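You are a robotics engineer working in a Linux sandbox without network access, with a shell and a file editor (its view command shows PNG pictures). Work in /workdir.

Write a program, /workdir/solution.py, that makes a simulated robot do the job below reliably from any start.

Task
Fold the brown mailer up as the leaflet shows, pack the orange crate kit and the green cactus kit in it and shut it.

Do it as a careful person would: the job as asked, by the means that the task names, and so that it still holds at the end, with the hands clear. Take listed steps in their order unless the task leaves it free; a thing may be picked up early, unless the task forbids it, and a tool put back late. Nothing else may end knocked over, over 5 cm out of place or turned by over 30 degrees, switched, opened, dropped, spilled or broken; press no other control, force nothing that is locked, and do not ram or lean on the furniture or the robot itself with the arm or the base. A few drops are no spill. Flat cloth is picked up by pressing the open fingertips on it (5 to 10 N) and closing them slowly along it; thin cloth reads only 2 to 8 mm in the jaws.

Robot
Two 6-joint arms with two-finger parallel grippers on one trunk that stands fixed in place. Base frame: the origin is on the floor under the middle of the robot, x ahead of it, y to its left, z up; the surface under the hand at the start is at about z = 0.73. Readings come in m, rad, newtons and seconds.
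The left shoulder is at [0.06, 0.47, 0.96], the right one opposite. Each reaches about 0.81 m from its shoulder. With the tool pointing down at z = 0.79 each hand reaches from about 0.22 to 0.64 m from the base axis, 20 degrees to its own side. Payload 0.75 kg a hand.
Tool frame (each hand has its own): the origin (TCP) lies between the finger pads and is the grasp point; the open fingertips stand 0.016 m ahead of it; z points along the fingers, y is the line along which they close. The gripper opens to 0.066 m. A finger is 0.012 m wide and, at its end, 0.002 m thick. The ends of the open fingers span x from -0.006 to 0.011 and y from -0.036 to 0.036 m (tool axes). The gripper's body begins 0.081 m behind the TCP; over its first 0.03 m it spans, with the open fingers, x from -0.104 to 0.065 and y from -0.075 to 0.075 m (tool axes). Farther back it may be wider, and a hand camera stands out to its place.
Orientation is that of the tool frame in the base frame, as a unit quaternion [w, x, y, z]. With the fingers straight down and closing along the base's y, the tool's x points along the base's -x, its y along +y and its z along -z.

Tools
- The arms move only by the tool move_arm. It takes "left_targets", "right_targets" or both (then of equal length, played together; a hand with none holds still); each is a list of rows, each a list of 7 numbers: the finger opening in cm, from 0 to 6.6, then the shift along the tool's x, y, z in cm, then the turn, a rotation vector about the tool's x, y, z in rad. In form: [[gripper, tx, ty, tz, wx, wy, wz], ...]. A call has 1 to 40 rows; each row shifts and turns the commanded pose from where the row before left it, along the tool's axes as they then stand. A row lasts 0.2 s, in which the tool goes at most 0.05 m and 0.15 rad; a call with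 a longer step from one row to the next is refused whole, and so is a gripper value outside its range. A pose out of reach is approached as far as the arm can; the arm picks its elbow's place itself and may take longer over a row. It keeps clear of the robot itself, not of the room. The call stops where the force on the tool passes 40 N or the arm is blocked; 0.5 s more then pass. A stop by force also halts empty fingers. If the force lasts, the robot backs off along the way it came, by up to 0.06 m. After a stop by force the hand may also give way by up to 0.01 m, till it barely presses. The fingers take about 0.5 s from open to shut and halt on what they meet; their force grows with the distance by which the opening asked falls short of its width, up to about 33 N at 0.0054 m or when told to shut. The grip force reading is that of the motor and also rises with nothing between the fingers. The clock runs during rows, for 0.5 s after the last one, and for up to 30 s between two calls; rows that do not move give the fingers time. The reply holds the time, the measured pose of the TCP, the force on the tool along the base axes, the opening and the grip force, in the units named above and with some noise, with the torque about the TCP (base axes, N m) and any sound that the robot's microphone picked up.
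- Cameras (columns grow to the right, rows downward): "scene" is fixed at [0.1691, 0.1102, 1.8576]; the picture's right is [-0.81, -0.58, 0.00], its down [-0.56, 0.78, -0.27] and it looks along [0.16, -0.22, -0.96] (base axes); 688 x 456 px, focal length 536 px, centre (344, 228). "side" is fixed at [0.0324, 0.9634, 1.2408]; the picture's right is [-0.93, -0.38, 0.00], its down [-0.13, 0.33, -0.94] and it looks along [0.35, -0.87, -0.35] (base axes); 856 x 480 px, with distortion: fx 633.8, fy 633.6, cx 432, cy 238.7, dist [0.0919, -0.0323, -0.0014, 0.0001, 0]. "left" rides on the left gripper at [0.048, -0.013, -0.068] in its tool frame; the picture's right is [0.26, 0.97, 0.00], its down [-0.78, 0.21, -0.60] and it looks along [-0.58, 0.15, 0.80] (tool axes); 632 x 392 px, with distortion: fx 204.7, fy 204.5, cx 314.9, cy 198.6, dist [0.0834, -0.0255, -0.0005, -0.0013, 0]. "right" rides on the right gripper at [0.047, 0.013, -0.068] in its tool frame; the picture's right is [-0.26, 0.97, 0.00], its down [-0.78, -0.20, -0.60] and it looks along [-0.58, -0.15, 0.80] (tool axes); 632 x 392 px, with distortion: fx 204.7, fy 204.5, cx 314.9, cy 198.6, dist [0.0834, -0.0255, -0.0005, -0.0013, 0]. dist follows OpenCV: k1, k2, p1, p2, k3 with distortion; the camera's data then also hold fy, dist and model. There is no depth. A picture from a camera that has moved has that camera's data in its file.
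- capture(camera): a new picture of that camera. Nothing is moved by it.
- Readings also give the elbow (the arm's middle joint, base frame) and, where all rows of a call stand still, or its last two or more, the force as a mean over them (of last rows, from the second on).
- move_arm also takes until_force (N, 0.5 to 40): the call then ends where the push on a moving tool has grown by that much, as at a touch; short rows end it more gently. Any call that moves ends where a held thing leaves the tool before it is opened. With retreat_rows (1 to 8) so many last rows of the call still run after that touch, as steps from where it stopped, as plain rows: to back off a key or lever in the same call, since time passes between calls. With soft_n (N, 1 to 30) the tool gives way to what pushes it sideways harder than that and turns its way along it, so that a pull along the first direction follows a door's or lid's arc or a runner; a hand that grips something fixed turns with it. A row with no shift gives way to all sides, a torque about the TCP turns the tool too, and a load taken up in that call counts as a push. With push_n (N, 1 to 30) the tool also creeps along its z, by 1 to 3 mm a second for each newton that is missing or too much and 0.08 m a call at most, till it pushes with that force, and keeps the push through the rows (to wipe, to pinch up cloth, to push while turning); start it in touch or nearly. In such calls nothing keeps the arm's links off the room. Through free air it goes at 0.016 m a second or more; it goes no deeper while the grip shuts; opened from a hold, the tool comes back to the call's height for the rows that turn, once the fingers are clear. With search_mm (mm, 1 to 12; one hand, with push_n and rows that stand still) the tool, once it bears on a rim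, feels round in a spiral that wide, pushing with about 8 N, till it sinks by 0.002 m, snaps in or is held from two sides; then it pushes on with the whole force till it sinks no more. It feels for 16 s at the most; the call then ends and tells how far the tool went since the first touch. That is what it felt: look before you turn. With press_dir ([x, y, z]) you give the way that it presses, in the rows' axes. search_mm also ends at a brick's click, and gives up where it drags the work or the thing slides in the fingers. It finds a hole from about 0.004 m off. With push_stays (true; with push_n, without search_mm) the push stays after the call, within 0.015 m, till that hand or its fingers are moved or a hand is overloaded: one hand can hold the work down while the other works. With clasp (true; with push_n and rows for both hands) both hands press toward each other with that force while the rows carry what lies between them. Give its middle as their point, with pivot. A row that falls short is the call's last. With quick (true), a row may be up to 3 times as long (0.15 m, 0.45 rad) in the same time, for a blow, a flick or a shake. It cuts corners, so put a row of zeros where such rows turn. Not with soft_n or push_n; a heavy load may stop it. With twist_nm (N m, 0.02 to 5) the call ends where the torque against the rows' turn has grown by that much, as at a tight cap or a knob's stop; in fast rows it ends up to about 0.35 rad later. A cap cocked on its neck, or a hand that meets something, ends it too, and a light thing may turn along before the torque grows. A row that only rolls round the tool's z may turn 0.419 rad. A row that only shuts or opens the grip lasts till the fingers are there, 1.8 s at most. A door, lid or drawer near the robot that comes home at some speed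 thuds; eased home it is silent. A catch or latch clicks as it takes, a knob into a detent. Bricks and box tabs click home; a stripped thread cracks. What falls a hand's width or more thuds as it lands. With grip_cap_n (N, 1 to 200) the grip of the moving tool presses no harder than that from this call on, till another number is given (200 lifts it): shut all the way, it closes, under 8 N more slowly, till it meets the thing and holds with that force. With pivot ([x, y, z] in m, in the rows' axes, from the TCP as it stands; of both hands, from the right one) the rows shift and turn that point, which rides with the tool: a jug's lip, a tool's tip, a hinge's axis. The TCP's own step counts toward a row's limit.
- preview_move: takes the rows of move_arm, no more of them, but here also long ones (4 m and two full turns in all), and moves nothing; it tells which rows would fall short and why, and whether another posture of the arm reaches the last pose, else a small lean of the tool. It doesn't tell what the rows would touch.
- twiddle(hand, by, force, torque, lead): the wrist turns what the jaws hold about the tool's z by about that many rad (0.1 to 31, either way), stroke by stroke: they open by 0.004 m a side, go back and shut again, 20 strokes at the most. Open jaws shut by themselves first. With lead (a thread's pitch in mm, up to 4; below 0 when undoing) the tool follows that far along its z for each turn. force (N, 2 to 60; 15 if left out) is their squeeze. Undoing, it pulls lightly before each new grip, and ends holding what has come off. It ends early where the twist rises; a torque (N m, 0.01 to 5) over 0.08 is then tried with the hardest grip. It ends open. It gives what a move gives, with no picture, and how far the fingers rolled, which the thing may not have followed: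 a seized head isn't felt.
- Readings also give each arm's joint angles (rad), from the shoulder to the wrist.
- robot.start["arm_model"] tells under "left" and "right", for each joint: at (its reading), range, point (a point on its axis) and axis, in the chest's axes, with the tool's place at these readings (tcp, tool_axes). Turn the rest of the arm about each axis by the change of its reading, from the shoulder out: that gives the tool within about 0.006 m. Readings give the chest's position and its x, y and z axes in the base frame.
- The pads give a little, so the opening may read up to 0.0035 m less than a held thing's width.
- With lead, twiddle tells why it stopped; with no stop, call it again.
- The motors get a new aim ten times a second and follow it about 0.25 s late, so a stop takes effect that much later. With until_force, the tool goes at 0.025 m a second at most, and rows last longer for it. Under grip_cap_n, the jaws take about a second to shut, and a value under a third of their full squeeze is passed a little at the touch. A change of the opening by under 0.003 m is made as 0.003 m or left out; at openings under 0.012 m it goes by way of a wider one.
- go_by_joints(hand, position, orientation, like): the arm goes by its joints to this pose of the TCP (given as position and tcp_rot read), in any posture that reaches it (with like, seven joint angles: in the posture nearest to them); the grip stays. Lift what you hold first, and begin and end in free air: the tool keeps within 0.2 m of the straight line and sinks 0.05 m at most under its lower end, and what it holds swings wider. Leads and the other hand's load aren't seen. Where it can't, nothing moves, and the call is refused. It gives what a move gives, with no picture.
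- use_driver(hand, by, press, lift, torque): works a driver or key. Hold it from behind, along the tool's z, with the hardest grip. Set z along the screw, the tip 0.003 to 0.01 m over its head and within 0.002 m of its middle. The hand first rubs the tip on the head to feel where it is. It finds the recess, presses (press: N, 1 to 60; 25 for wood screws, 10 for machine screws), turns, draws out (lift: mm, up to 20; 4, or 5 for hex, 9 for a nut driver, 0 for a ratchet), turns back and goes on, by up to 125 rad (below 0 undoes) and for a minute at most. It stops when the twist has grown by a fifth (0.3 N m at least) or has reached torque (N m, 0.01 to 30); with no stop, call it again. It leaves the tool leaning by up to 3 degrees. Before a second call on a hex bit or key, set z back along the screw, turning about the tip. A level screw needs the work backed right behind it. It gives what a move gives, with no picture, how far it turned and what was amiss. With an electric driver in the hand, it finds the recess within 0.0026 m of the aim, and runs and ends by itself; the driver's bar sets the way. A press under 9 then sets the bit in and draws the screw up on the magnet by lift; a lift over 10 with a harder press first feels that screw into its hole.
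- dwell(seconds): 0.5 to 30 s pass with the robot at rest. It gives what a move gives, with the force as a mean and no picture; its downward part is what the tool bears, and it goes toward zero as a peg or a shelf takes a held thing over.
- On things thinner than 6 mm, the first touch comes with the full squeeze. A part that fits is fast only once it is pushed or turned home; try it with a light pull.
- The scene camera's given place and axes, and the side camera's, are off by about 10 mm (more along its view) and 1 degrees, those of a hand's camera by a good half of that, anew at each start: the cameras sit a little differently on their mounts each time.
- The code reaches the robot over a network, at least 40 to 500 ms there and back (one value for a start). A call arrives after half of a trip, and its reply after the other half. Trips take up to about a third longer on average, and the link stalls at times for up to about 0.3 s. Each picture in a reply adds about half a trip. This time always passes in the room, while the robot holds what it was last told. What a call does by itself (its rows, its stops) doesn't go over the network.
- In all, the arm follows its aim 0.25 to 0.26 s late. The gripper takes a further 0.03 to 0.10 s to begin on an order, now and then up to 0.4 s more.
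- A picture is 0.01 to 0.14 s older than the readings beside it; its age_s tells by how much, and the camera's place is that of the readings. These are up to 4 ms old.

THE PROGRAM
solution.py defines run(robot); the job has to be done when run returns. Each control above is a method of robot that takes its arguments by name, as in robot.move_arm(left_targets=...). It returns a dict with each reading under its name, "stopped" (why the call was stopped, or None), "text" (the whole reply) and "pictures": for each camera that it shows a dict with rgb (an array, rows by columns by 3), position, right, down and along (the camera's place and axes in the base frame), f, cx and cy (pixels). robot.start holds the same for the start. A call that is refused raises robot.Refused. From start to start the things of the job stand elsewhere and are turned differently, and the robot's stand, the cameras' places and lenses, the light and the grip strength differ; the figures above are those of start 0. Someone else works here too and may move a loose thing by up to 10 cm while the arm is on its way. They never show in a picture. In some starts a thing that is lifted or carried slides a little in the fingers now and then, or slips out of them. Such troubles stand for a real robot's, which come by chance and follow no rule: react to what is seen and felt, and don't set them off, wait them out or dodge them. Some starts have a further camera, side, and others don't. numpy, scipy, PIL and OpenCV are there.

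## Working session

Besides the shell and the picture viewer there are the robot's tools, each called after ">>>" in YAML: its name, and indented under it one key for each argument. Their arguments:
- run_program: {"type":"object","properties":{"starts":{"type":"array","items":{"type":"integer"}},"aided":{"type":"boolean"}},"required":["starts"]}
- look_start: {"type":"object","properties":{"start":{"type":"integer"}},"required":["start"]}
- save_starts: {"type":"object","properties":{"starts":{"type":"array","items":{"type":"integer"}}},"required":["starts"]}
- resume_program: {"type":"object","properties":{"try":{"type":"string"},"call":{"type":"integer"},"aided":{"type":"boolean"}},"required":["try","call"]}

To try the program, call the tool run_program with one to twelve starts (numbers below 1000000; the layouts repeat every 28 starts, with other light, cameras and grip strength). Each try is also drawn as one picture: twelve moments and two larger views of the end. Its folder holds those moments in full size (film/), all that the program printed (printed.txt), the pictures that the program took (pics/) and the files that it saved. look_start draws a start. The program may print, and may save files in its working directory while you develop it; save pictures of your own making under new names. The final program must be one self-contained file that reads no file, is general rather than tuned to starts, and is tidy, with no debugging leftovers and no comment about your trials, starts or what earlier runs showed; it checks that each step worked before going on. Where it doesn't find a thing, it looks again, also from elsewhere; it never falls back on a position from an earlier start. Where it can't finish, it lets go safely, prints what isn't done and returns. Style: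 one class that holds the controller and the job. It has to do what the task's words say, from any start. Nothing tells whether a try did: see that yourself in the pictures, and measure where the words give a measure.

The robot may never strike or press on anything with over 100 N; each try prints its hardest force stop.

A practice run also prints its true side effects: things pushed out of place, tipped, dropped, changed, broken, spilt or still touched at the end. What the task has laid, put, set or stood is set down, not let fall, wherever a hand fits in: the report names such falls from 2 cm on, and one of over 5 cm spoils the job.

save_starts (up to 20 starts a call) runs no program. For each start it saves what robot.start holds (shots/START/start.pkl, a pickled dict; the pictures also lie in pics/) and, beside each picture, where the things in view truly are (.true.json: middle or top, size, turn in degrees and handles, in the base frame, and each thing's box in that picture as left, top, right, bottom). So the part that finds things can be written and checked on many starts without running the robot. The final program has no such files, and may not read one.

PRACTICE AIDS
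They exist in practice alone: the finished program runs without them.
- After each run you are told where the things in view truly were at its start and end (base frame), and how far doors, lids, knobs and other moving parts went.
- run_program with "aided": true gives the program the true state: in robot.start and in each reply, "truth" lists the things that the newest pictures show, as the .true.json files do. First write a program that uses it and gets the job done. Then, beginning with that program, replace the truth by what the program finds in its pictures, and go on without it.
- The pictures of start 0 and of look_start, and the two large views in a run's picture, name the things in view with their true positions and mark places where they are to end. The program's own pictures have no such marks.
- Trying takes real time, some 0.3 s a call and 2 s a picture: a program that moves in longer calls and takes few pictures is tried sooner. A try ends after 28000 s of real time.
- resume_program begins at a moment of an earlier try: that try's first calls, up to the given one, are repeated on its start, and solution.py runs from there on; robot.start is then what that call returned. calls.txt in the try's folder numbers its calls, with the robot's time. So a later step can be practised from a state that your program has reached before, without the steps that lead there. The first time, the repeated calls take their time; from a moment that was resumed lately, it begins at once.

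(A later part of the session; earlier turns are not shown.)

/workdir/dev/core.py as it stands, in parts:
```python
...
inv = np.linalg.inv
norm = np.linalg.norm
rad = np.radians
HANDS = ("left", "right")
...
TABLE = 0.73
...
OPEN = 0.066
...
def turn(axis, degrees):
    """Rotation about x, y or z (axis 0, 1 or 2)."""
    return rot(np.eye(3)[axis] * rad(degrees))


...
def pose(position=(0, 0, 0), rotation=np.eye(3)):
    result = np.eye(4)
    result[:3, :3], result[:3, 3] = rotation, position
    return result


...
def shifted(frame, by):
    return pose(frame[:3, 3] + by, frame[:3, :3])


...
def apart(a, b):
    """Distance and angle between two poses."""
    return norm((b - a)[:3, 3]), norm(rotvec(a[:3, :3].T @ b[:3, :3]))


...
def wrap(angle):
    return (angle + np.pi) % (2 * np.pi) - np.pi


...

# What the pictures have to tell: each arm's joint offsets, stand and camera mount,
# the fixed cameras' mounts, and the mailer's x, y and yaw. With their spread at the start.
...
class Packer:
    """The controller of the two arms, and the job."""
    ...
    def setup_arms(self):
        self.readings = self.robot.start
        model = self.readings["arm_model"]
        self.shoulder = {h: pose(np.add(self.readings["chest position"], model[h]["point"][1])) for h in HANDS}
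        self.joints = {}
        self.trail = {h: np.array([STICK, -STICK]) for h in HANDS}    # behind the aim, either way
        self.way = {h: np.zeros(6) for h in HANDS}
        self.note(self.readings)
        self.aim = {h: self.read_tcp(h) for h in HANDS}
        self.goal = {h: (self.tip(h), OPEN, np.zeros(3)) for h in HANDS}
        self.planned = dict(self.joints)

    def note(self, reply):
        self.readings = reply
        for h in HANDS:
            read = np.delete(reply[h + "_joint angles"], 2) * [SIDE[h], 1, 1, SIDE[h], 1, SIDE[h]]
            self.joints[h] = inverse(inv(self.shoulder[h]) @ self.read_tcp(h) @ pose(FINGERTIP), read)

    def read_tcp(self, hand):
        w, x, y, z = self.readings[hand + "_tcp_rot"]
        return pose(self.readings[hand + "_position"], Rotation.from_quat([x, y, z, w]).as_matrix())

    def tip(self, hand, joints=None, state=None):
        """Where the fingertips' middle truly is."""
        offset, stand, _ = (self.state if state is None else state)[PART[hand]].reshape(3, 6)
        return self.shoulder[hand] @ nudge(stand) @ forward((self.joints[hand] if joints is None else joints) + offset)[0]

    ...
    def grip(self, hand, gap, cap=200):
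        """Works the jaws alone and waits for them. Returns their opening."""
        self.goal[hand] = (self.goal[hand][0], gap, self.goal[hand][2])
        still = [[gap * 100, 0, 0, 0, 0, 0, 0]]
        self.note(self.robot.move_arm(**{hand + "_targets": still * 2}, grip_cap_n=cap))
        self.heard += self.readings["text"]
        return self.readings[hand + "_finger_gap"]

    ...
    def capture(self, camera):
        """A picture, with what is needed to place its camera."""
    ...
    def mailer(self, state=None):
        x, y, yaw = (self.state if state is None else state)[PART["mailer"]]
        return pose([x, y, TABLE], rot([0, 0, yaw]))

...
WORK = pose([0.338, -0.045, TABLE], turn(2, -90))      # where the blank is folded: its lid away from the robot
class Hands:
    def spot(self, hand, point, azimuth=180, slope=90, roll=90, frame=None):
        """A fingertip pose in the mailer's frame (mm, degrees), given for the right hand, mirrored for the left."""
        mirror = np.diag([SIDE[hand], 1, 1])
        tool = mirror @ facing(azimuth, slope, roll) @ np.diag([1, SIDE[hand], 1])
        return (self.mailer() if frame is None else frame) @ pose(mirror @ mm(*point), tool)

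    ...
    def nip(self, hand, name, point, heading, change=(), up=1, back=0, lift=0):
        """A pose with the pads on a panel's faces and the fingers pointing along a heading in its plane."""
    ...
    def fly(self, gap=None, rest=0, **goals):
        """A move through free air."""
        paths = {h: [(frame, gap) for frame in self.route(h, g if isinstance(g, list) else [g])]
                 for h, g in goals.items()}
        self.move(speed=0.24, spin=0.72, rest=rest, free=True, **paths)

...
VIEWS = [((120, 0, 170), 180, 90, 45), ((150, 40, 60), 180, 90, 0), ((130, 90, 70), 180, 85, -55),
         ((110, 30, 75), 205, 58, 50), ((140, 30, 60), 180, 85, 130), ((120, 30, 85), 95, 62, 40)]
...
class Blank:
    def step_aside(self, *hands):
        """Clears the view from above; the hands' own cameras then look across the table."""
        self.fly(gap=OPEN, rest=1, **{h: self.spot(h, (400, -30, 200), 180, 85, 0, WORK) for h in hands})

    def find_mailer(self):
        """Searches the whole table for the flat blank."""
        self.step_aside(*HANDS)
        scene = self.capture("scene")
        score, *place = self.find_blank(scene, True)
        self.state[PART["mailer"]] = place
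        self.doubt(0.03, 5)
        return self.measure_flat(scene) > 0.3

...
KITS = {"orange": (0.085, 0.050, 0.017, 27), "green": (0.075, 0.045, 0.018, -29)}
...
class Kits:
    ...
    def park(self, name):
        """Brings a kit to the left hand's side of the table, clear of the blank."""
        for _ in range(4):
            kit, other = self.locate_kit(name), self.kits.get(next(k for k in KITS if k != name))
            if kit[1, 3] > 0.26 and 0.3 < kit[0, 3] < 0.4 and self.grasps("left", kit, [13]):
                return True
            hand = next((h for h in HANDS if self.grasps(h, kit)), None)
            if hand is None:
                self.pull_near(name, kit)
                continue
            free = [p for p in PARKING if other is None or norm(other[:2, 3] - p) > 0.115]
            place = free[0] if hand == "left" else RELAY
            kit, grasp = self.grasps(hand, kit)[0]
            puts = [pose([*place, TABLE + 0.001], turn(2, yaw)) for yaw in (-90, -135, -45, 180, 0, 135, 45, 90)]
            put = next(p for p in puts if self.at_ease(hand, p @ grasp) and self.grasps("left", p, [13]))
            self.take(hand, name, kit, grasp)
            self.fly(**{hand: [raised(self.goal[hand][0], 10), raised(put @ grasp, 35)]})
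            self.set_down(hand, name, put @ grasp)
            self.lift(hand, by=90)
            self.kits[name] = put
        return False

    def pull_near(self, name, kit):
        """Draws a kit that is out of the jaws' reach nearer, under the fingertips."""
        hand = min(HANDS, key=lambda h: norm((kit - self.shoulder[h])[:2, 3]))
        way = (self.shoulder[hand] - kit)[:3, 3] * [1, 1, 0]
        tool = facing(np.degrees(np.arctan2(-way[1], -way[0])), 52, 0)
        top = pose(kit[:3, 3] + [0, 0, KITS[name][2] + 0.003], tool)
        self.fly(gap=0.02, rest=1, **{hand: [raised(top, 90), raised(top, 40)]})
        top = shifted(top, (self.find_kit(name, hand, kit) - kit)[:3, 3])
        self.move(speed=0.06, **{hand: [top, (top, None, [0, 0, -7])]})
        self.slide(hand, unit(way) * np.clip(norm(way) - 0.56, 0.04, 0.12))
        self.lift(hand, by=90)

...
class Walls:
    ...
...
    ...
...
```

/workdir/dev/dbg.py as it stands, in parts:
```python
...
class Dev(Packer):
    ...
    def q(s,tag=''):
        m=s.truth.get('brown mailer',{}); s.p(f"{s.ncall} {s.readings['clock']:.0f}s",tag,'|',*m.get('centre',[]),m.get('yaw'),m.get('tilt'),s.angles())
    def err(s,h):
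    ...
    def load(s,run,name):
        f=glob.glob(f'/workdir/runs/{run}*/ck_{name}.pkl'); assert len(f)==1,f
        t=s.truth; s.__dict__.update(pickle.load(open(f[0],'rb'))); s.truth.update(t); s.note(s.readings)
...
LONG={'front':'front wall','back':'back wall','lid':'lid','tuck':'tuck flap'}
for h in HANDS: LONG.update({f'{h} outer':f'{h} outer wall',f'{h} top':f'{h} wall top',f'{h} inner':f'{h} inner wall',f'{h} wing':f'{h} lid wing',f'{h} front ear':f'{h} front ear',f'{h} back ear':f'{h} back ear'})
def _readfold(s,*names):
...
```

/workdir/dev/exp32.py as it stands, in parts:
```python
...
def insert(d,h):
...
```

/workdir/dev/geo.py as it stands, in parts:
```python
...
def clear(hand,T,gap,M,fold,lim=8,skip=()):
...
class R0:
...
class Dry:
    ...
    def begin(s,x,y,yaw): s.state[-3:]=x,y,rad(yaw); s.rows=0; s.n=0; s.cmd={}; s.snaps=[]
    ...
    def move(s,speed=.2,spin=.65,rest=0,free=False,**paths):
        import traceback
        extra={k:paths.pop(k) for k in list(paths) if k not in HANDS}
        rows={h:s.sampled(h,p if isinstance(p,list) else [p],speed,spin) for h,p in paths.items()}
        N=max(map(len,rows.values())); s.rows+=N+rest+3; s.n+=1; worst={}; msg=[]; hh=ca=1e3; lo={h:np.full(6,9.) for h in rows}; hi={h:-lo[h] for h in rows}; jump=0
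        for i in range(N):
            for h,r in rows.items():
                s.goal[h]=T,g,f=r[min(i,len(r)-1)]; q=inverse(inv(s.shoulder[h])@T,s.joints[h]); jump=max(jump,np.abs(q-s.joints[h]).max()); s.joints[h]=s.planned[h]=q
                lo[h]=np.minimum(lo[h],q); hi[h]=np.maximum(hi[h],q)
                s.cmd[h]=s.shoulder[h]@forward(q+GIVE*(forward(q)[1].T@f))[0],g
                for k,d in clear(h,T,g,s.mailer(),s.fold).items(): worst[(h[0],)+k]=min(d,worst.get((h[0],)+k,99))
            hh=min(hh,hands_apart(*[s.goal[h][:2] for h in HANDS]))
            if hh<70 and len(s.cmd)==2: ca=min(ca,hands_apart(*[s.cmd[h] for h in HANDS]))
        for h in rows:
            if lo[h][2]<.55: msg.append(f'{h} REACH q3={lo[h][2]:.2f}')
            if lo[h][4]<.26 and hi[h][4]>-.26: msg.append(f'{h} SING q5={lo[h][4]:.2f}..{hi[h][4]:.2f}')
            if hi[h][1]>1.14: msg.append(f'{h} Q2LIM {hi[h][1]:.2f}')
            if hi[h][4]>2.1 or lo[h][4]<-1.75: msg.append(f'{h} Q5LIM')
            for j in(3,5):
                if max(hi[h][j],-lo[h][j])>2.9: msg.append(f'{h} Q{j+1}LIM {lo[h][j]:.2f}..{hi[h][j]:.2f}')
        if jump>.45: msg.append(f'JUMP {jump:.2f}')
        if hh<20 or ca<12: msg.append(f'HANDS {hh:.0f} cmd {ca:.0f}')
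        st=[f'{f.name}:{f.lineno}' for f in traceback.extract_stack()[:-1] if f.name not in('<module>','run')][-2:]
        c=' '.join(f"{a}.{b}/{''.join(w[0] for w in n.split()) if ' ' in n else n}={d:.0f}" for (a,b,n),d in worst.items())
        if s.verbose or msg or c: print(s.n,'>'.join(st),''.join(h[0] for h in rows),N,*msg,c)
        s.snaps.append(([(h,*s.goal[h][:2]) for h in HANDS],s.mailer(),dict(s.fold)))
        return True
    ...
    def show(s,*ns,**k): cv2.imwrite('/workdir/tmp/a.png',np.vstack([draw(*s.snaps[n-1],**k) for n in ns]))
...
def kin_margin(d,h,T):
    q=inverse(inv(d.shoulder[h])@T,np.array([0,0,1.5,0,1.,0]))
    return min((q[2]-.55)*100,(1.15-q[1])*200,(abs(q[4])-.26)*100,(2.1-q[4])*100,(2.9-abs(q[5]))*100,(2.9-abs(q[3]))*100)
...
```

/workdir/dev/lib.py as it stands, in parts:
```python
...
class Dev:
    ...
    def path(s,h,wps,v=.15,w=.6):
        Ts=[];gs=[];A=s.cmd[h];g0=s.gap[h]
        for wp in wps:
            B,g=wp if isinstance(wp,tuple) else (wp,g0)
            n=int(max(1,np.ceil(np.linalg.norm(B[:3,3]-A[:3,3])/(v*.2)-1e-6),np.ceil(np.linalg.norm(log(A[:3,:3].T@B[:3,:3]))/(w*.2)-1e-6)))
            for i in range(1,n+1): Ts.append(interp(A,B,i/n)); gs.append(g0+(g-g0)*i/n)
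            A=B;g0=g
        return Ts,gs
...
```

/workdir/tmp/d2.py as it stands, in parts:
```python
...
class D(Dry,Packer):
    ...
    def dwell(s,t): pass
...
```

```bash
        start = self.angle(hand, "outer")
        entry = swing(start, 44, 6)[0]
        self.fly(gap=0.057, **{hand: [self.beside(hand, entry, 85, 0, 10), self.beside(hand, entry, 60, 0, 3)]})
        self.move(speed=0.08, **{hand: self.beside(hand, entry, 12, 0, -3)})
        keys = [(40, 44, 10, 1.5), (55, 46, 12, 1.5), (70, 50, 13, 1.5), (82, 54, 14, 2), (91, 57, 16, 2.5)]
        self.move(speed=0.07, **{hand: [swing(start, 44, 6)] + [swing(*key) for key in keys if key[0] > start]})
        self.probe("up")
        self.fold.update({own(hand, "outer"): 90, own(hand, "top"): 81, own(hand, "inner"): 98,
                          own(hand, "back ear"): 90, own(hand, "front ear"): 90})
        self.move(speed=0.04, **{hand: [close(43, 64, 50, 1.5, 1), close(38, 70, 44, 2, 1), close(33, 76, 36, 2, 1)]})
        self.probe("in")
        self.move(speed=0.04, **{hand: [close(30, 82, 27, 2, 1), close(28, 87, 20), close(28, 90, 15)]})
        self.probe("in")
        frame, self.heard = close(28, 90, 10)[0], ""
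        for rock in (False, True):
            self.move(**{hand: (frame, 0.015, [0, 0, -3])})
            self.grip(hand, 0)
            self.probe("shut")
            if rock:
                self.move(rest=1, **{hand: (frame @ pose(rotation=turn(0, 8 * SIDE[hand])), 0, [0, 0, -8])})
                self.move(rest=1, **{hand: (frame, 0, [0, 0, -8])})
            self.move(**{hand: frame})
            self.grip(hand, 0.025)
            self.probe("opened")
            if "click" in self.heard:
                break
        self.move(speed=0.1, **{hand: raised(frame, 58)})
        if "click" not in self.heard:
            self.tamp(hand)
        if "click" in self.heard:
            self.latched.add(hand)

    def tamp(self, hand):
        """Presses on a rolled wall from above, harder and harder, until its tabs drop in."""
        rim = self.spot(hand, (84.5, -5, 66), 180, 88, 90)
        self.grip(hand, 0)
        self.fly(**{hand: raised(rim, 14)})
        for force in (4, 8, 14, 20):
            self.move(speed=0.04, rest=2, **{hand: [rim, (rim, 0, [0, 0, -force])]})
            self.probe(f"tamp {force}")
            if "click" in self.heard:
                break
        self.lift(hand, by=30)

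    def fold_side(self, hand):
        return self.raise_side(hand) and self.roll_side(hand)
E
python3 - <<'E'
p='/workdir/src/v_lid.py'; s=open(p).read()
a=s.index('    def crease('); b=s.index('    def fold_wing(')
s=s[:a]+s[b:]
s=s.replace('''self.crease(hand, "wing", (113, 186), 245, 1, 85)
            self.look("lid", wing)
        if self.fold[wing] > 20:
            ahead = 42 * np.sin(rad(min(self.fold[wing], 75))) - 6
            keys = [(100, max(ahead, 29), 56), (78, 40, 56), (58, 38, 56), (54, 36, 40), (44, 29, 32), (42, 18, 21)]
            self.fly(gap=0.056, **{hand: [at(145, ahead, 56)[0], at(125, ahead, 56)[0]]})
            self.move(speed=0.06, rest=2, **{hand: [at(*key) for key in keys + [(42, 6, 8)]]})
            self.move(speed=0.05, **{hand: [at(*key) for key in keys[:0:-1] + [(100, 42, 56), (140, 42, 56)]]})
            self.fold[wing] = 89
        self.stand_by(hand)
        self.look("lid", wing)
''','''self.crease(hand, "wing", (113, 186), 245, 1, 85, 44)
        self.fly(gap=0.056, **{hand: at(150, 25, 56)[0]})
        self.look("lid", wing)
        expect(self.fold[wing] > 20, "the wing did not stay bent")
        ahead = 42 * np.sin(rad(min(self.fold[wing], 75))) - 6
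        keys = [(100, max(ahead, 29), 56), (78, 40, 56), (58, 38, 56), (54, 36, 40), (44, 29, 32), (42, 18, 21)]
        self.move(speed=0.12, **{hand: [at(145, ahead, 56), at(125, ahead, 56)]})
        self.move(speed=0.06, rest=2, **{hand: [at(*key) for key in keys + [(42, 6, 8)]]})
        self.move(speed=0.05, **{hand: [at(*key) for key in keys[:0:-1] + [(100, 42, 56), (140, 42, 56)]]})
        self.fold[wing] = 89
        self.stand_by(hand)
        self.look("lid", wing)
''')
s=s.replace('190, -1, 108)','190, -1, 108, 58)').replace('self.expect(','expect(')
s=s.replace('''        rim = self.spot(hand, (86, -16, 67), 176, 50, 180)
        self.fly(gap=0.045, **{hand: [self.spot(hand, (170, -40, 140), 180, 55, 120),
                                      shifted(rim, self.toward(hand, mm(25, 0, 35)))]})
        self.move(speed=0.06, **{hand: [shifted(rim, self.toward(hand, mm(2, 0, 8))), rim, (rim, None, [0, 0, -17])]})
''','''        if hand in self.on_rim:
            return
        self.fly(gap=0.045, **{hand: [self.spot(hand, (170, -40, 140), 180, 55, 120),
                                      self.spot(hand, (111, -16, 102), 176, 50, 180)]})
        self.look()
        rim = self.spot(hand, (86, -16, 67), 176, 50, 180)
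        self.move(speed=0.06, **{hand: [self.beside(hand, rim, 2, 0, 8), rim, (rim, None, [0, 0, -17])]})
        self.on_rim.add(hand)
''')
s=s.replace('''        self.move(speed=0.1, **{hand: [rim, shifted(rim, self.toward(hand, mm(45, -5, 40)))]})
''','''        self.on_rim.discard(hand)
        self.move(speed=0.1, **{hand: [rim, self.beside(hand, rim, 45, -5, 40)]})
''')
s=s.replace('''        if self.fold[wing] < 25:''','''        self.hold_rim(OTHER[hand])
        if self.fold[wing] < 25:''')
s=s.replace('''    def bend_tuck(self, hand):
''','''    def bend_tuck(self, hand):
        self.hold_rim(OTHER[hand])
''')
s=s.replace('''    def shut_lid(self, hand, holder):
        self.hold_rim(holder)
        self.look("lid", "tuck")
''','''    def shut_lid(self, hand):
        holder = OTHER[hand]
        self.hold_rim(holder)
''')
s=s.replace('''        """Stands two fingertips on a finished side wall."""
''','''        """Stands two fingertips on a finished side wall, in place of the other hand's."""
        if OTHER[hand] in self.on_rim:
            self.leave_rim(OTHER[hand])
            self.fly(**{OTHER[hand]: self.spot(OTHER[hand], (170, -40, 140), 180, 55, 120)})
''')
open(p,'w').write(s)
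E
cat > src/l_init.py <<'E'
class Init:
    def __init__(self, robot):
        self.robot = robot
        self.heard = ""
        self.state = np.zeros(len(SPREAD))
        self.spread = np.diag(SPREAD ** 2)
        self.fold = dict.fromkeys(PANELS, 0.0)      # each panel's angle on its crease
        self.latched = set()                        # the sides whose tabs have clicked home
        self.on_rim = set()                         # the hand that steadies the box by a side wall
        self.kits = {}                              # where the kits were last seen
        self.setup_arms()
E
cat > src/x_job.py <<'E'
class Job:
    def steps(self):
        yield "find the mailer", self.find_mailer
        yield "calibrate the arms", self.calibrate
        for name in sorted(KITS, key=lambda k: norm((self.locate_kit(k) - self.shoulder["left"])[:2, 3])):
            yield f"move the {name} kit aside", self.park, name
        yield "lay the blank square", self.place_blank
        yield "calibrate the arms", self.calibrate
        yield "lift the lid", self.lift_lid
        yield "lift the front wall", self.lever_front
        yield "fold the back wall", self.fold_back
        yield "fold the front wall", self.fold_front
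        for hand in ("right", "left"):
            yield f"fold the {hand} ears", self.fold_ears, hand
        for hand in ("right", "left"):
            yield f"fold the {hand} side wall", self.fold_side, hand
        for name in KITS:
            yield f"pack the {name} kit", self.pack, name
        yield "fold the left wing", self.fold_wing, "left"
        yield "bend the tuck flap", self.bend_tuck, "right"
        yield "fold the right wing", self.fold_wing, "right"
        yield "shut the lid", self.shut_lid, "right"

    def attempt(self, what, step, *arguments):
        """Tries a step until its check passes; after a mishap the hands let go and it is seen how things stand."""
        for _ in range(3):
            try:
                if step(*arguments):
                    return
                trouble = "its check failed"
            except RuntimeError as error:
                trouble = str(error)
                self.probe("mishap: " + trouble)
                self.on_rim.clear()
                self.withdraw()
                self.look(*PANELS)
        raise RuntimeError(f"could not {what}: {trouble}")

    def probe(self, tag):
        pass
E
cat dev/build.py; python3 dev/build.py; python3 -c "import sys; sys.path.insert(0,'dev'); import core"
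```

```text
"""joins src/*.py: module parts a_*, b_*..; class parts m_*, n_*.. become one class"""
import glob,re,sys
def text():
    fs=sorted(glob.glob('/workdir/src/*.py')); out=[]; first=True
    for f in fs:
        s=open(f).read()
        if s.startswith('class '):
            head,s=s.split('\n',1)
            if first: s='\nclass Packer:\n    """The controller of the two arms, and the job."""\n\n'+s; first=False
        elif out: s='\n'+s
        out.append(s)
    return '\n'.join(out)
if __name__=='__main__': open('/workdir/dev/core.py','w').write(text())
```

```bash
cd /workdir && df -h . | tail -1; du -sh runs; nproc; free -g | head -2; ls runs/025_start49/pics | head -8; head -12 runs/025_start49/calls.txt | cut -c1-150; python3 - <<'E'
import pickle
log,pics=pickle.load(open('/workdir/runs/025_start49/log.pkl','rb'))
p=list(pics.values())[3]; print(list(pics)[:4],p.keys()); print([t['name'] for t in p['truth']]); print(log[5]['clock'])
E
```

```text
/dev/vda        252G  3.2G   79G   4% /
1.6G	runs
2
               total        used        free      shared  buff/cache   available
Mem:               3           0           3           0           0           3
000_left.json
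000_left.png
000_right.json
000_right.png
000_scene.json
000_scene.png
000_side.json
000_side.png
1 0.1 s capture
2 3.4 s move_arm
3 4.5 s move_arm
4 4.7 s capture
5 5.0 s capture
6 7.0 s move_arm
7 8.1 s move_arm
8 8.3 s capture
9 8.6 s capture
10 10.8 s move_arm
11 11.9 s move_arm
12 12.1 s capture
['00_scene', '01_left', '02_right', '03_left'] dict_keys(['position', 'right', 'down', 'along', 'f', 'cx', 'cy', 'fy', 'dist', 'model', 'age_s', 'rgb', 'truth', 'alltruth', 'joints', 'state', 'spread', 'fold', 'tcp', 'gaps', 'shoulder'])
['brown mailer', 'orange crate kit', 'brown mailer inside', 'green cactus kit', 'brown mailer right wall top', 'brown mailer left wall top', 'brown mailer left outer wall', 'brown mailer left back ear', 'brown mailer right inner wall', 'brown mailer right outer wall', 'brown mailer right back ear', 'brown mailer left inner wall', 'brown mailer left lid wing', 'brown mailer left front ear', 'brown mailer right front ear', 'brown mailer right lid wing']
10.8
```

```bash
cd /workdir && cat > dev/build.py <<'E'
"""joins src/*.py: the module parts first, then the class parts as one class"""
import glob,re
def text():
    tops,bodies=[],[]
    for f in sorted(glob.glob('/workdir/src/*.py')):
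        top,*body=re.split(r'^class \w+:\n',open(f).read(),flags=re.M)
        if top.strip(): tops.append(top.strip('\n'))
        bodies+=[b.strip('\n') for b in body]
    return '\n\n\n'.join(tops)+'\n\n\nclass Packer:\n    """The controller of the two arms, and the job."""\n\n'+'\n\n'.join(bodies)+'\n'
if __name__=='__main__': open('/workdir/dev/core.py','w').write(text())
E
python3 - <<'E'
p='/workdir/src/x_job.py'; s=open(p).read()
a=s.index('        for name in sorted(KITS'); b=s.index('        yield "lay the blank')
s=s[:a]+'        yield "move the kits aside", self.park_kits\n'+s[b:]
open(p,'w').write(s)
p='/workdir/src/q_kits.py'; s=open(p).read()
s=s.replace('''    def pull_near(''','''    def park_kits(self):
        far = {name: norm((self.locate_kit(name) - self.shoulder["left"])[:2, 3]) for name in KITS}
        return all(self.park(name) for name in sorted(KITS, key=far.get))

    def pull_near(''')
s=s.replace('''            self.kits[name] = put
''','''            self.kits[name] = put
            if hand == "right":
                self.step_aside(hand)
''')
s=s.replace('''        far = {name''','''        self.step_aside(*HANDS)
        far = {name''')
open(p,'w').write(s)
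E
cat > dev/run.py <<'E'
"""development harness: logging, checkpoints, and stand-ins for sight that use the truth"""
import pickle,os,glob,time,traceback
from core import *
import core
cv2.setNumThreads(1)
np.set_printoptions(precision=1,suppress=True,linewidth=170)
LONG={'front':'front wall','back':'back wall','lid':'lid','tuck':'tuck flap'}
for h in HANDS: LONG.update({f'{h} outer':f'{h} outer wall',f'{h} top':f'{h} wall top',f'{h} inner':f'{h} inner wall',f'{h} wing':f'{h} lid wing',f'{h} front ear':f'{h} front ear',f'{h} back ear':f'{h} back ear'})
SHORT={n:(''.join(w[0] for w in n.split()) if ' ' in n else {'front':'F','back':'B','lid':'L','tuck':'T'}[n]) for n in LONG}
KITNAME={'orange':'orange crate kit','green':'green cactus kit'}
class Spy:
    def __init__(s,robot,dev): s._r=robot; s._d=dev; s.start=robot.start; s.Refused=robot.Refused
    def __getattr__(s,n):
        f=getattr(s._r,n)
        def g(**k):
            r=f(**k); s._d.spy(n,k,r); return r
        return g
class Logged(Packer):
    SKIP=('robot','out','log','pics','readings','truth','seen','fresh','t0')
    def __init__(s,robot):
        s.out=open('log.txt','w'); s.truth={}; s.seen={}; s.fresh={}; s.log=[]; s.pics=[]; s.ncall=0; s.nlook=0; s.step=0; s.names=None; s.t0=time.time()
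        s.spy('start',{},robot.start); Packer.__init__(s,Spy(robot,s))
    def p(s,*a): print(*a,file=s.out,flush=True)
    def spy(s,n,k,r):
        if n!='start': s.ncall+=1
        if 'truth' in r:
            s.seen={t['name'].replace('brown mailer ',''):t for t in r['truth']}; s.truth.update(s.seen); s.fresh.update(s.seen)
        if r.get('stopped'): s.p('   STOPPED',s.where(),r['stopped'][:90])
        for l in r.get('text','').split('\n'):
            if n!='start' and any(w in l for w in('sound','heard','short','click','thud')): s.p('   TEXT',s.where(),l[:140])
        if n=='capture':
            c=k['camera']; p=r['pictures'][c]; name=f'p{len(s.pics):03d}_{c}.png'; cv2.imwrite(name,p['rgb'][:,:,::-1])
            s.pics.append({a:b for a,b in p.items() if a!='rgb'}|dict(file=name,camera=c,look=s.nlook,step=s.step,names=s.names,where=s.where(),truth=dict(s.seen),joints={h:s.joints[h].copy() for h in HANDS},state=s.state.copy(),spread=s.spread.copy(),fold=dict(s.fold),tcp={h:s.read_tcp(h) for h in HANDS},gaps={h:s.readings[h+'_finger_gap'] for h in HANDS},shoulder=s.shoulder,ncall=s.ncall))
        else: s.log.append({a:b for a,b in r.items() if a not in('pictures','text','arm_model')})
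    def where(s):
        st=[f for f in traceback.extract_stack() if f.filename.endswith('core.py') and f.name not in('move','play','attempt','capture','fly','look')]
        return '>'.join(f'{f.name}' for f in st[-2:])+(f':{st[-1].lineno}' if st else '')
    def save(s): pickle.dump((s.log,s.pics),open('log.pkl','wb'))
    def angles(s,T): return ' '.join(f"{SHORT[n]}={T[l]['now']:.0f}" for n,l in LONG.items() if l in T and abs(T[l]['now'])>2.5)
    def q(s,tag='',T=None):
        m=s.truth.get('brown mailer')
        s.p(f"{s.ncall} {s.readings['clock']:.0f}s",tag,'|',*(['%.0f,%.0f,%.0f'%(m['centre'][0]*1000,m['centre'][1]*1000,m['yaw'])+(f" tilt{m['tilt']}" if m['tilt'] else ''),s.angles(T or s.seen)] if m else []))
    def err(s,h):
        T=s.tip(h);G=s.goal[h][0]; e=s.mailer()[:3,:3].T@(T-G)[:3,3]*1000; return f"{h[0]}e{e[0]:.0f},{e[1]:.0f},{e[2]:.0f} g{s.readings[h+'_finger_gap']*1000:.1f}"
    def probe(s,tag): s.q(f"  {tag} {s.err('left')} {s.err('right')}")
    def mark(s):
        pickle.dump({k:v for k,v in s.__dict__.items() if k not in s.SKIP}|{'truth':s.truth},open(f'ck_{s.step:02d}_{s.readings["clock"]:.1f}.pkl','wb'))
    def resume(s):
        c=s.readings['clock']
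        if c>0:
            n=os.getcwd().split('start')[-1].split('_')[0]
            f=min(sorted(glob.glob(f'/workdir/runs/*_start{n}/ck_*_*.pkl'))[::-1],key=lambda f:abs(float(f[:-4].split('_')[-1])-c))
            t=s.truth; s.__dict__.update(pickle.load(open(f,'rb'))); s.truth.update(t); s.note(s.readings); s.p('resumed',f,c)
    def main(s,until=99,skip=()):
        try:
            s.resume()
            for i,(what,*step) in enumerate(s.steps()):
                if i<s.step or i in skip: continue
                if i>until: break
                s.step=i; s.note(s.robot.dwell(seconds=.5)); s.mark(); s.p(f'== {i} {what} (call {s.ncall}, {s.readings["clock"]:.0f}s, real {time.time()-s.t0:.0f}s cpu {time.process_time():.0f}s)')
                s.attempt(what,*step); s.save()
            s.step=i; s.note(s.robot.dwell(seconds=.5)); s.mark(); s.p(f'== END (call {s.ncall}, {s.readings["clock"]:.0f}s, real {time.time()-s.t0:.0f}s cpu {time.process_time():.0f}s)')
        except RuntimeError as e: s.p('GAVE UP',e)
        except Exception: s.p(traceback.format_exc()[-900:])
        finally: s.save()
    def true_place(s):
        m=s.truth['brown mailer']; return np.array([*m['centre'][:2],rad(m['yaw'])])
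    def true_kit(s,name):
        t=s.truth[KITNAME[name]]; return pose([*t['centre'][:2],t['foot_top_z'][0]],turn(2,t['yaw']-90))
class Aided(Logged):
    gauge=np.zeros(3)
    def regauge(s): s.gauge=s.state[-3:]-s.true_place(); s.gauge[2]=0
    def calibrate(s):
        ok=Packer.calibrate(s); s.regauge(); s.p('   gauge',s.gauge*1000,'yaw',np.degrees(wrap(s.state[-1]-s.true_place()[2])).round(1)); return ok
    def look(s,*names):
        s.nlook+=1; s.names=names; s.fresh={}; pics=[s.capture(c) for c in('scene','left','right')]; s.names=None
        s.state[-3:]=s.true_place()+s.gauge
        for n,l in LONG.items():
            if l in s.fresh: s.fold[n]=s.fresh[l]['now']
        s.q(f'look{s.nlook} {s.where()}',s.fresh)
    def find_kit(s,name,hand,near):
        s.nlook+=1; s.names=(name,); s.capture(hand); s.names=None
        K=shifted(s.true_kit(name),s.gauge*[1,1,0]); K=min((K,K@pose(rotation=turn(2,180))),key=lambda k:apart(k,near)[1]); s.kits[name]=K
        t=s.truth[KITNAME[name]]; s.p('   kit',name,hand,t['centre'],t['yaw'],t['tilt']); return K
    def locate_kit(s,name):
        s.nlook+=1; s.names=(name,); s.capture('scene'); s.capture('left'); s.names=None
        s.kits[name]=shifted(s.true_kit(name),s.gauge*[1,1,0]); return s.kits[name]
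    def packed(s,name):
        K=inv(s.mailer())@shifted(s.true_kit(name),s.gauge*[1,1,0]); s.p('   packed',name,K[:3,3]*1000,s.truth[KITNAME[name]]['tilt']); return abs(K[0,3])<.06 and abs(K[1,3])<.02
E
cat > dev/dry.py <<'E'
"""dry run of the whole job: python3 dev/dry.py start first last"""
import sys,os,json,glob; sys.path.insert(0,'/workdir/dev')
from geo import *
import traceback
class D(Dry,Packer):
    def grip(s,h,g,cap=200):
        s.goal[h]=(s.goal[h][0],g,s.goal[h][2]); s.heard+='click' if s.clicky else ''
        s.readings[h+'_finger_gap']=g if g else s.width if cap<50 else .002; return s.readings[h+'_finger_gap']
    clicky=False
    def tamp(s,h): s.clicky=True; Packer.tamp(s,h); s.clicky=False
    def look(s,*n): pass
    def lag(s,h): return 0
    def locate_kit(s,n): s.width=KITS[n][1]; return s.kits[n]
    def find_kit(s,n,h,near): return near
    def packed(s,n): return True
    def pull_near(s,n,k):
        Packer.pull_near(s,n,k); s.kits[n]=pose([*s.goal[s.last][0][:2,3],TABLE],k[:3,:3]); print('   pulled',n)
    def slide(s,h,by): s.last=h; return Packer.slide(s,h,by)
    def calibrate(s):
        for v in VIEWS: s.fly(gap=OPEN,**{h:s.spot(h,*v,WORK) for h in HANDS})
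        return True
    def find_mailer(s): s.step_aside(*HANDS); return True
    def withdraw(s): raise SystemExit('withdraw')
    def probe(s,t):
        if 'mishap' in t: print(t)
for n in map(int,sys.argv[1].split(',')):
    d=D(R0(n)); d.verbose=bool(os.environ.get('V'))
    T={t['name']:t for f in glob.glob(f'/workdir/shots/{n}/pics/*.true.json') for t in json.load(open(f))['things']}
    m=T['brown mailer']; d.begin(*m['centre'][:2],m['yaw'])
    for k in KITS:
        t=next(t for a,t in T.items() if a.startswith(k)); d.kits[k]=pose([*t['centre'][:2],TABLE],turn(2,t['yaw']-90))
    for i,(what,*step) in enumerate(d.steps()):
        if int(sys.argv[2])<=i<=int(sys.argv[3]):
            r=d.rows; d.attempt(what,*step); print(f'== {n}: {i} {what} {(d.rows-r)*.2:.0f}s')
    if os.environ.get('SHOW'): d.show(*map(int,os.environ['SHOW'].split(',')))
E
sed -i "s/if f.name not in('<module>','run')/if f.name not in('<module>','run','attempt','fly')/" dev/geo.py
python3 dev/build.py; time python3 dev/dry.py 21 0 30 2>&1 | sed -E 's/ [lr].f[+-]\/[a-z]+=[-0-9]+//g' | awk '(NF>4) || /Error/' | cut -c1-170
```

```text
== 21: 0 find the mailer 4s
== 21: 1 calibrate the arms 16s
== 21: 2 move the kits aside 19s
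== 21: 3 lay the blank square 9s
== 21: 4 calibrate the arms 15s
== 21: 5 lift the lid 41s
47 lever_front:999 r 7 r.rail/plate=7
== 21: 6 lift the front wall 28s
64 fold_back:1030 r 19 r.rail/rw=-0 r.rail/rbe=4
65 fold_back:1031 r 8 r.rail/rw=-0
== 21: 7 fold the back wall 23s
70 fold_front:1057>hold:697 r 2 r.d405/rw=5
71 fold_front:1057>hold:700 r 6 r.d405/rw=8
73 fold_front:1060 l 16 HANDS 10 cmd 30
74 fold_front:1061 l 7 HANDS 17 cmd 35 
76 fold_front:1064>lift:704 r 6 r.d405/rw=0
== 21: 8 fold the front wall 21s
84 fold_ears:1086>crease:764 r 26 right REACH q3=0.20 right Q2LIM 1.33
95 fold_ears:1091>fold_ear:1109 r 12 r.cam/rfe=4
== 21: 9 fold the right ears 49s
112 fold_ears:1091>fold_ear:1109 l 13 l.cam/lfe=7
== 21: 10 fold the left ears 35s
134 roll_side:1167>pull_upright:1153 l 3 l.d405/plate=0
135 roll_side:1167>pull_upright:1155 l 10 l.d405/plate=0
144 roll_side:1173>roll_over:1208 r 6 right SING q5=0.22..0.33
145 roll_side:1173>roll_over:1210 r 3 HANDS 17 cmd 23
146 roll_side:1173>roll_over:1214 r 1 HANDS 20 cmd 26
147 roll_side:1173>roll_over:1220 r 1 HANDS 20 cmd 24
148 roll_side:1173>roll_over:1214 r 1 HANDS 20 cmd 26
149 roll_side:1173>roll_over:1218 r 2 HANDS 4 cmd 10 r.d405/lid=7
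150 roll_side:1173>roll_over:1219 r 2 HANDS 11 cmd 19 r.d405/lid=8
151 roll_side:1173>roll_over:1220 r 1 HANDS 20 cmd 24
152 roll_side:1173>roll_over:1225 r 3 HANDS 20 cmd 25 
153 tamp:10>tamp:1235 r 4 r.d405/tuck=-1 r.d405/lid=6
154 tamp:10>tamp:1237 r 3 r.d405/lid=2 r.d405/tuck=-1 r.d405/rw=2
155 tamp:1241>lift:704 r 3 r.d405/lid=2 r.d405/tuck=-1 r.d405/rw=2
159 roll_side:1181>stand_by:693 lr 8 r.d405/tuck=7
== 21: 11 fold the right side wall 73s
162 hold_floor:1073>hold:697 r 2 r.rail/lid=-1 r.rail/tuck=7 r.rail/rw=0
163 hold_floor:1073>hold:700 r 6 r.rail/lid=-1 r.rail/rw=-1
166 raise_side:1126>pry:750 lr 3 r.rail/lid=-1 r.rail/rw=-1
167 raise_side:1126>pry:751 lr 7 r.rail/lid=-1 r.rail/rw=-1
168 raise_side:1126>pry:752 lr 3 r.rail/lid=-1 r.rail/rw=-1
175 roll_side:1173>roll_over:1204 l 7 l.d405/lw=8
176 roll_side:1173>roll_over:1208 l 6 l.d405/lw=8
177 roll_side:1173>roll_over:1210 l 3 HANDS 12 cmd 29
178 roll_side:1173>roll_over:1214 l 1 HANDS 13 cmd 30
179 roll_side:1173>roll_over:1220 l 1 HANDS 13 cmd 32
180 roll_side:1173>roll_over:1214 l 1 HANDS 13 cmd 30
181 roll_side:1173>roll_over:1218 l 2 HANDS 6 cmd 10 l.d405/lid=7
182 roll_side:1173>roll_over:1219 l 2 HANDS 7 cmd 18 l.d405/lid=8
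183 roll_side:1173>roll_over:1220 l 1 HANDS 13 cmd 32
185 tamp:10>tamp:1235 l 4 l.d405/tuck=-1 l.d405/lid=6
186 tamp:10>tamp:1237 l 3 l.d405/lid=2 l.d405/tuck=-1 l.d405/lw=2
187 tamp:1241>lift:704 l 3 l.d405/lid=2 l.d405/tuck=-1 l.d405/lw=2
188 leave_floor:1077>lift:704 r 7 HANDS 5 cmd 5 r.rail/lid=-1 r.rail/rw=-1 r.rail/tuck=7
189 roll_side:1180>leave_floor:1078 r 12 HANDS 12 cmd 12 r.rail/tuck=4
190 roll_side:1181>stand_by:693 lr 6 l.d405/tuck=7
== 21: 12 fold the left side wall 49s
195 pack:939 l 4 left REACH q3=0.45 JUMP 0.49 
196 pack:940 l 3 left REACH q3=0.42 left Q2LIM 1.19 
197 pack:941>set_down:882 l 4 left REACH q3=0.20 left Q2LIM 1.39 
198 pack:942 l 6 left REACH q3=0.31 left Q2LIM 1.31 
== 21: 13 pack the orange kit 28s
== 21: 14 pack the green kit 23s
== 21: 15 fold the left wing 31s
== 21: 16 bend the tuck flap 27s
== 21: 17 fold the right wing 26s
247 shut_lid:1337>tuck_in:1324 r 4 right SING q5=0.24..0.26
== 21: 18 shut the lid 21s
real	0m31.412s
user	0m31.226s
sys	0m0.095s
```

```bash
cd /workdir && cat > tmp/u1.py <<'E'
import sys; sys.path.insert(0,'/workdir/dev')
from geo import *
class D(Dry,Packer): pass
d=D(R0(21))
for x in (.378,.40):
  d.begin(x,-.05,-95)
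  for b in (62,75):
    d.fold.update({'back':b,'lid':-10,'front':77})
    for hd in (160,170,180,195,210,225,242,260):
        out=[]
        for up in(1,-1):
            ms=[];cl=99
            for w,back in((52,60),(52,0),(25,0),(0,0),(-28,0),(0,60)):
                T=d.nip('right','wing',(112,186),hd,{'wing':w},up,back); ms.append(kin_margin(d,'right',T))
                c=clear('right',T,.02,d.mailer(),d.fold|{'right wing':w},lim=20,skip=('right wing',)); cl=min([cl]+list(c.values()))
            out.append(f'up{up} {np.round(ms).astype(int)} cl{cl:.0f}')
        print(x,b,hd,*out)
E
python3 tmp/u1.py | sed -n '1,16p;25,32p'
```

```text
0.378 62 160 up1 [ 91  79  79  26 -45  21] cl-58 up-1 [ -1  -4  28  24 -46  19] cl-73
0.378 62 170 up1 [ 56  51  92  39 -39  39] cl-32 up-1 [-15 -16  48  37 -40  37] cl-63
0.378 62 180 up1 [ 23  23  75  50 -35  54] cl-3 up-1 [ -9 -12  72  49 -35  53] cl-47
0.378 62 195 up1 [ -2  -4  59  60 -31  67] cl99 up-1 [ -2  -4  60  59 -31  67] cl-17
0.378 62 210 up1 [ 33  23  64  61 -35  65] cl99 up-1 [ 13  19  63  61 -34  65] cl11
0.378 62 225 up1 [ 75  62  84  52 -62  51] cl99 up-1 [ -5  -3  67  54 -63  52] cl99
0.378 62 242 up1 [ 49  62  55  27 -47  -8] cl99 up-1 [-16 -14  42  31 -48   0] cl99
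0.378 62 260 up1 [-35  -5 -16 -35 -36 -35] cl9 up-1 [-35 -24  -4 -35 -37 -35] cl0
0.378 75 160 up1 [105 100  71  32 -29  24] cl-29 up-1 [ 11   4  25  29 -31  21] cl-61
0.378 75 170 up1 [ 97  85  95  50 -17  48] cl2 up-1 [  2  -3  38  47 -19  45] cl-46
0.378 75 180 up1 [60 55 86 66 -6 59] cl99 up-1 [ -8 -10  54  63  -8  59] cl-25
0.378 75 195 up1 [ 5  9 57 83  9 75] cl99 up-1 [-14 -16  58  83   7  75] cl10
0.378 75 210 up1 [ -2 -10  46  91  20  81] cl99 up-1 [ -3 -11  46  91  19  81] cl99
0.378 75 225 up1 [42 29 57 88 27 76] cl99 up-1 [-9 -6 56 89 27 77] cl99
0.378 75 242 up1 [89 75 86 70 25 58] cl99 up-1 [-17 -16  51  73  26  59] cl99
0.378 75 260 up1 [36 56 52 38  6  9] cl9 up-1 [-23 -21  32  42   8  14] cl0
0.4 75 160 up1 [105  98  69  27 -39  21] cl-29 up-1 [  4  -1  28  24 -41  18] cl-61
0.4 75 170 up1 [ 92  81  91  44 -29  43] cl2 up-1 [ -5  -8  42  41 -31  40] cl-46
0.4 75 180 up1 [ 56  51  83  59 -19  60] cl99 up-1 [-15 -16  58  57 -21  60] cl-25
0.4 75 195 up1 [ 3  7 57 76 -7 74] cl99 up-1 [ 0 -6 58 75 -8 74] cl10
0.4 75 210 up1 [ 2 -6 48 85  2 78] cl99 up-1 [ 0 -7 48 84  1 78] cl99
0.4 75 225 up1 [45 33 60 82  5 72] cl99 up-1 [-7 -4 60 84  5 72] cl99
0.4 75 242 up1 [82 79 80 56 -6 43] cl99 up-1 [-16 -15  50  59  -3  46] cl99
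0.4 75 260 up1 [ 16  41  36  18 -35 -35] cl9 up-1 [-24 -21  31  22 -35 -35] cl0
```

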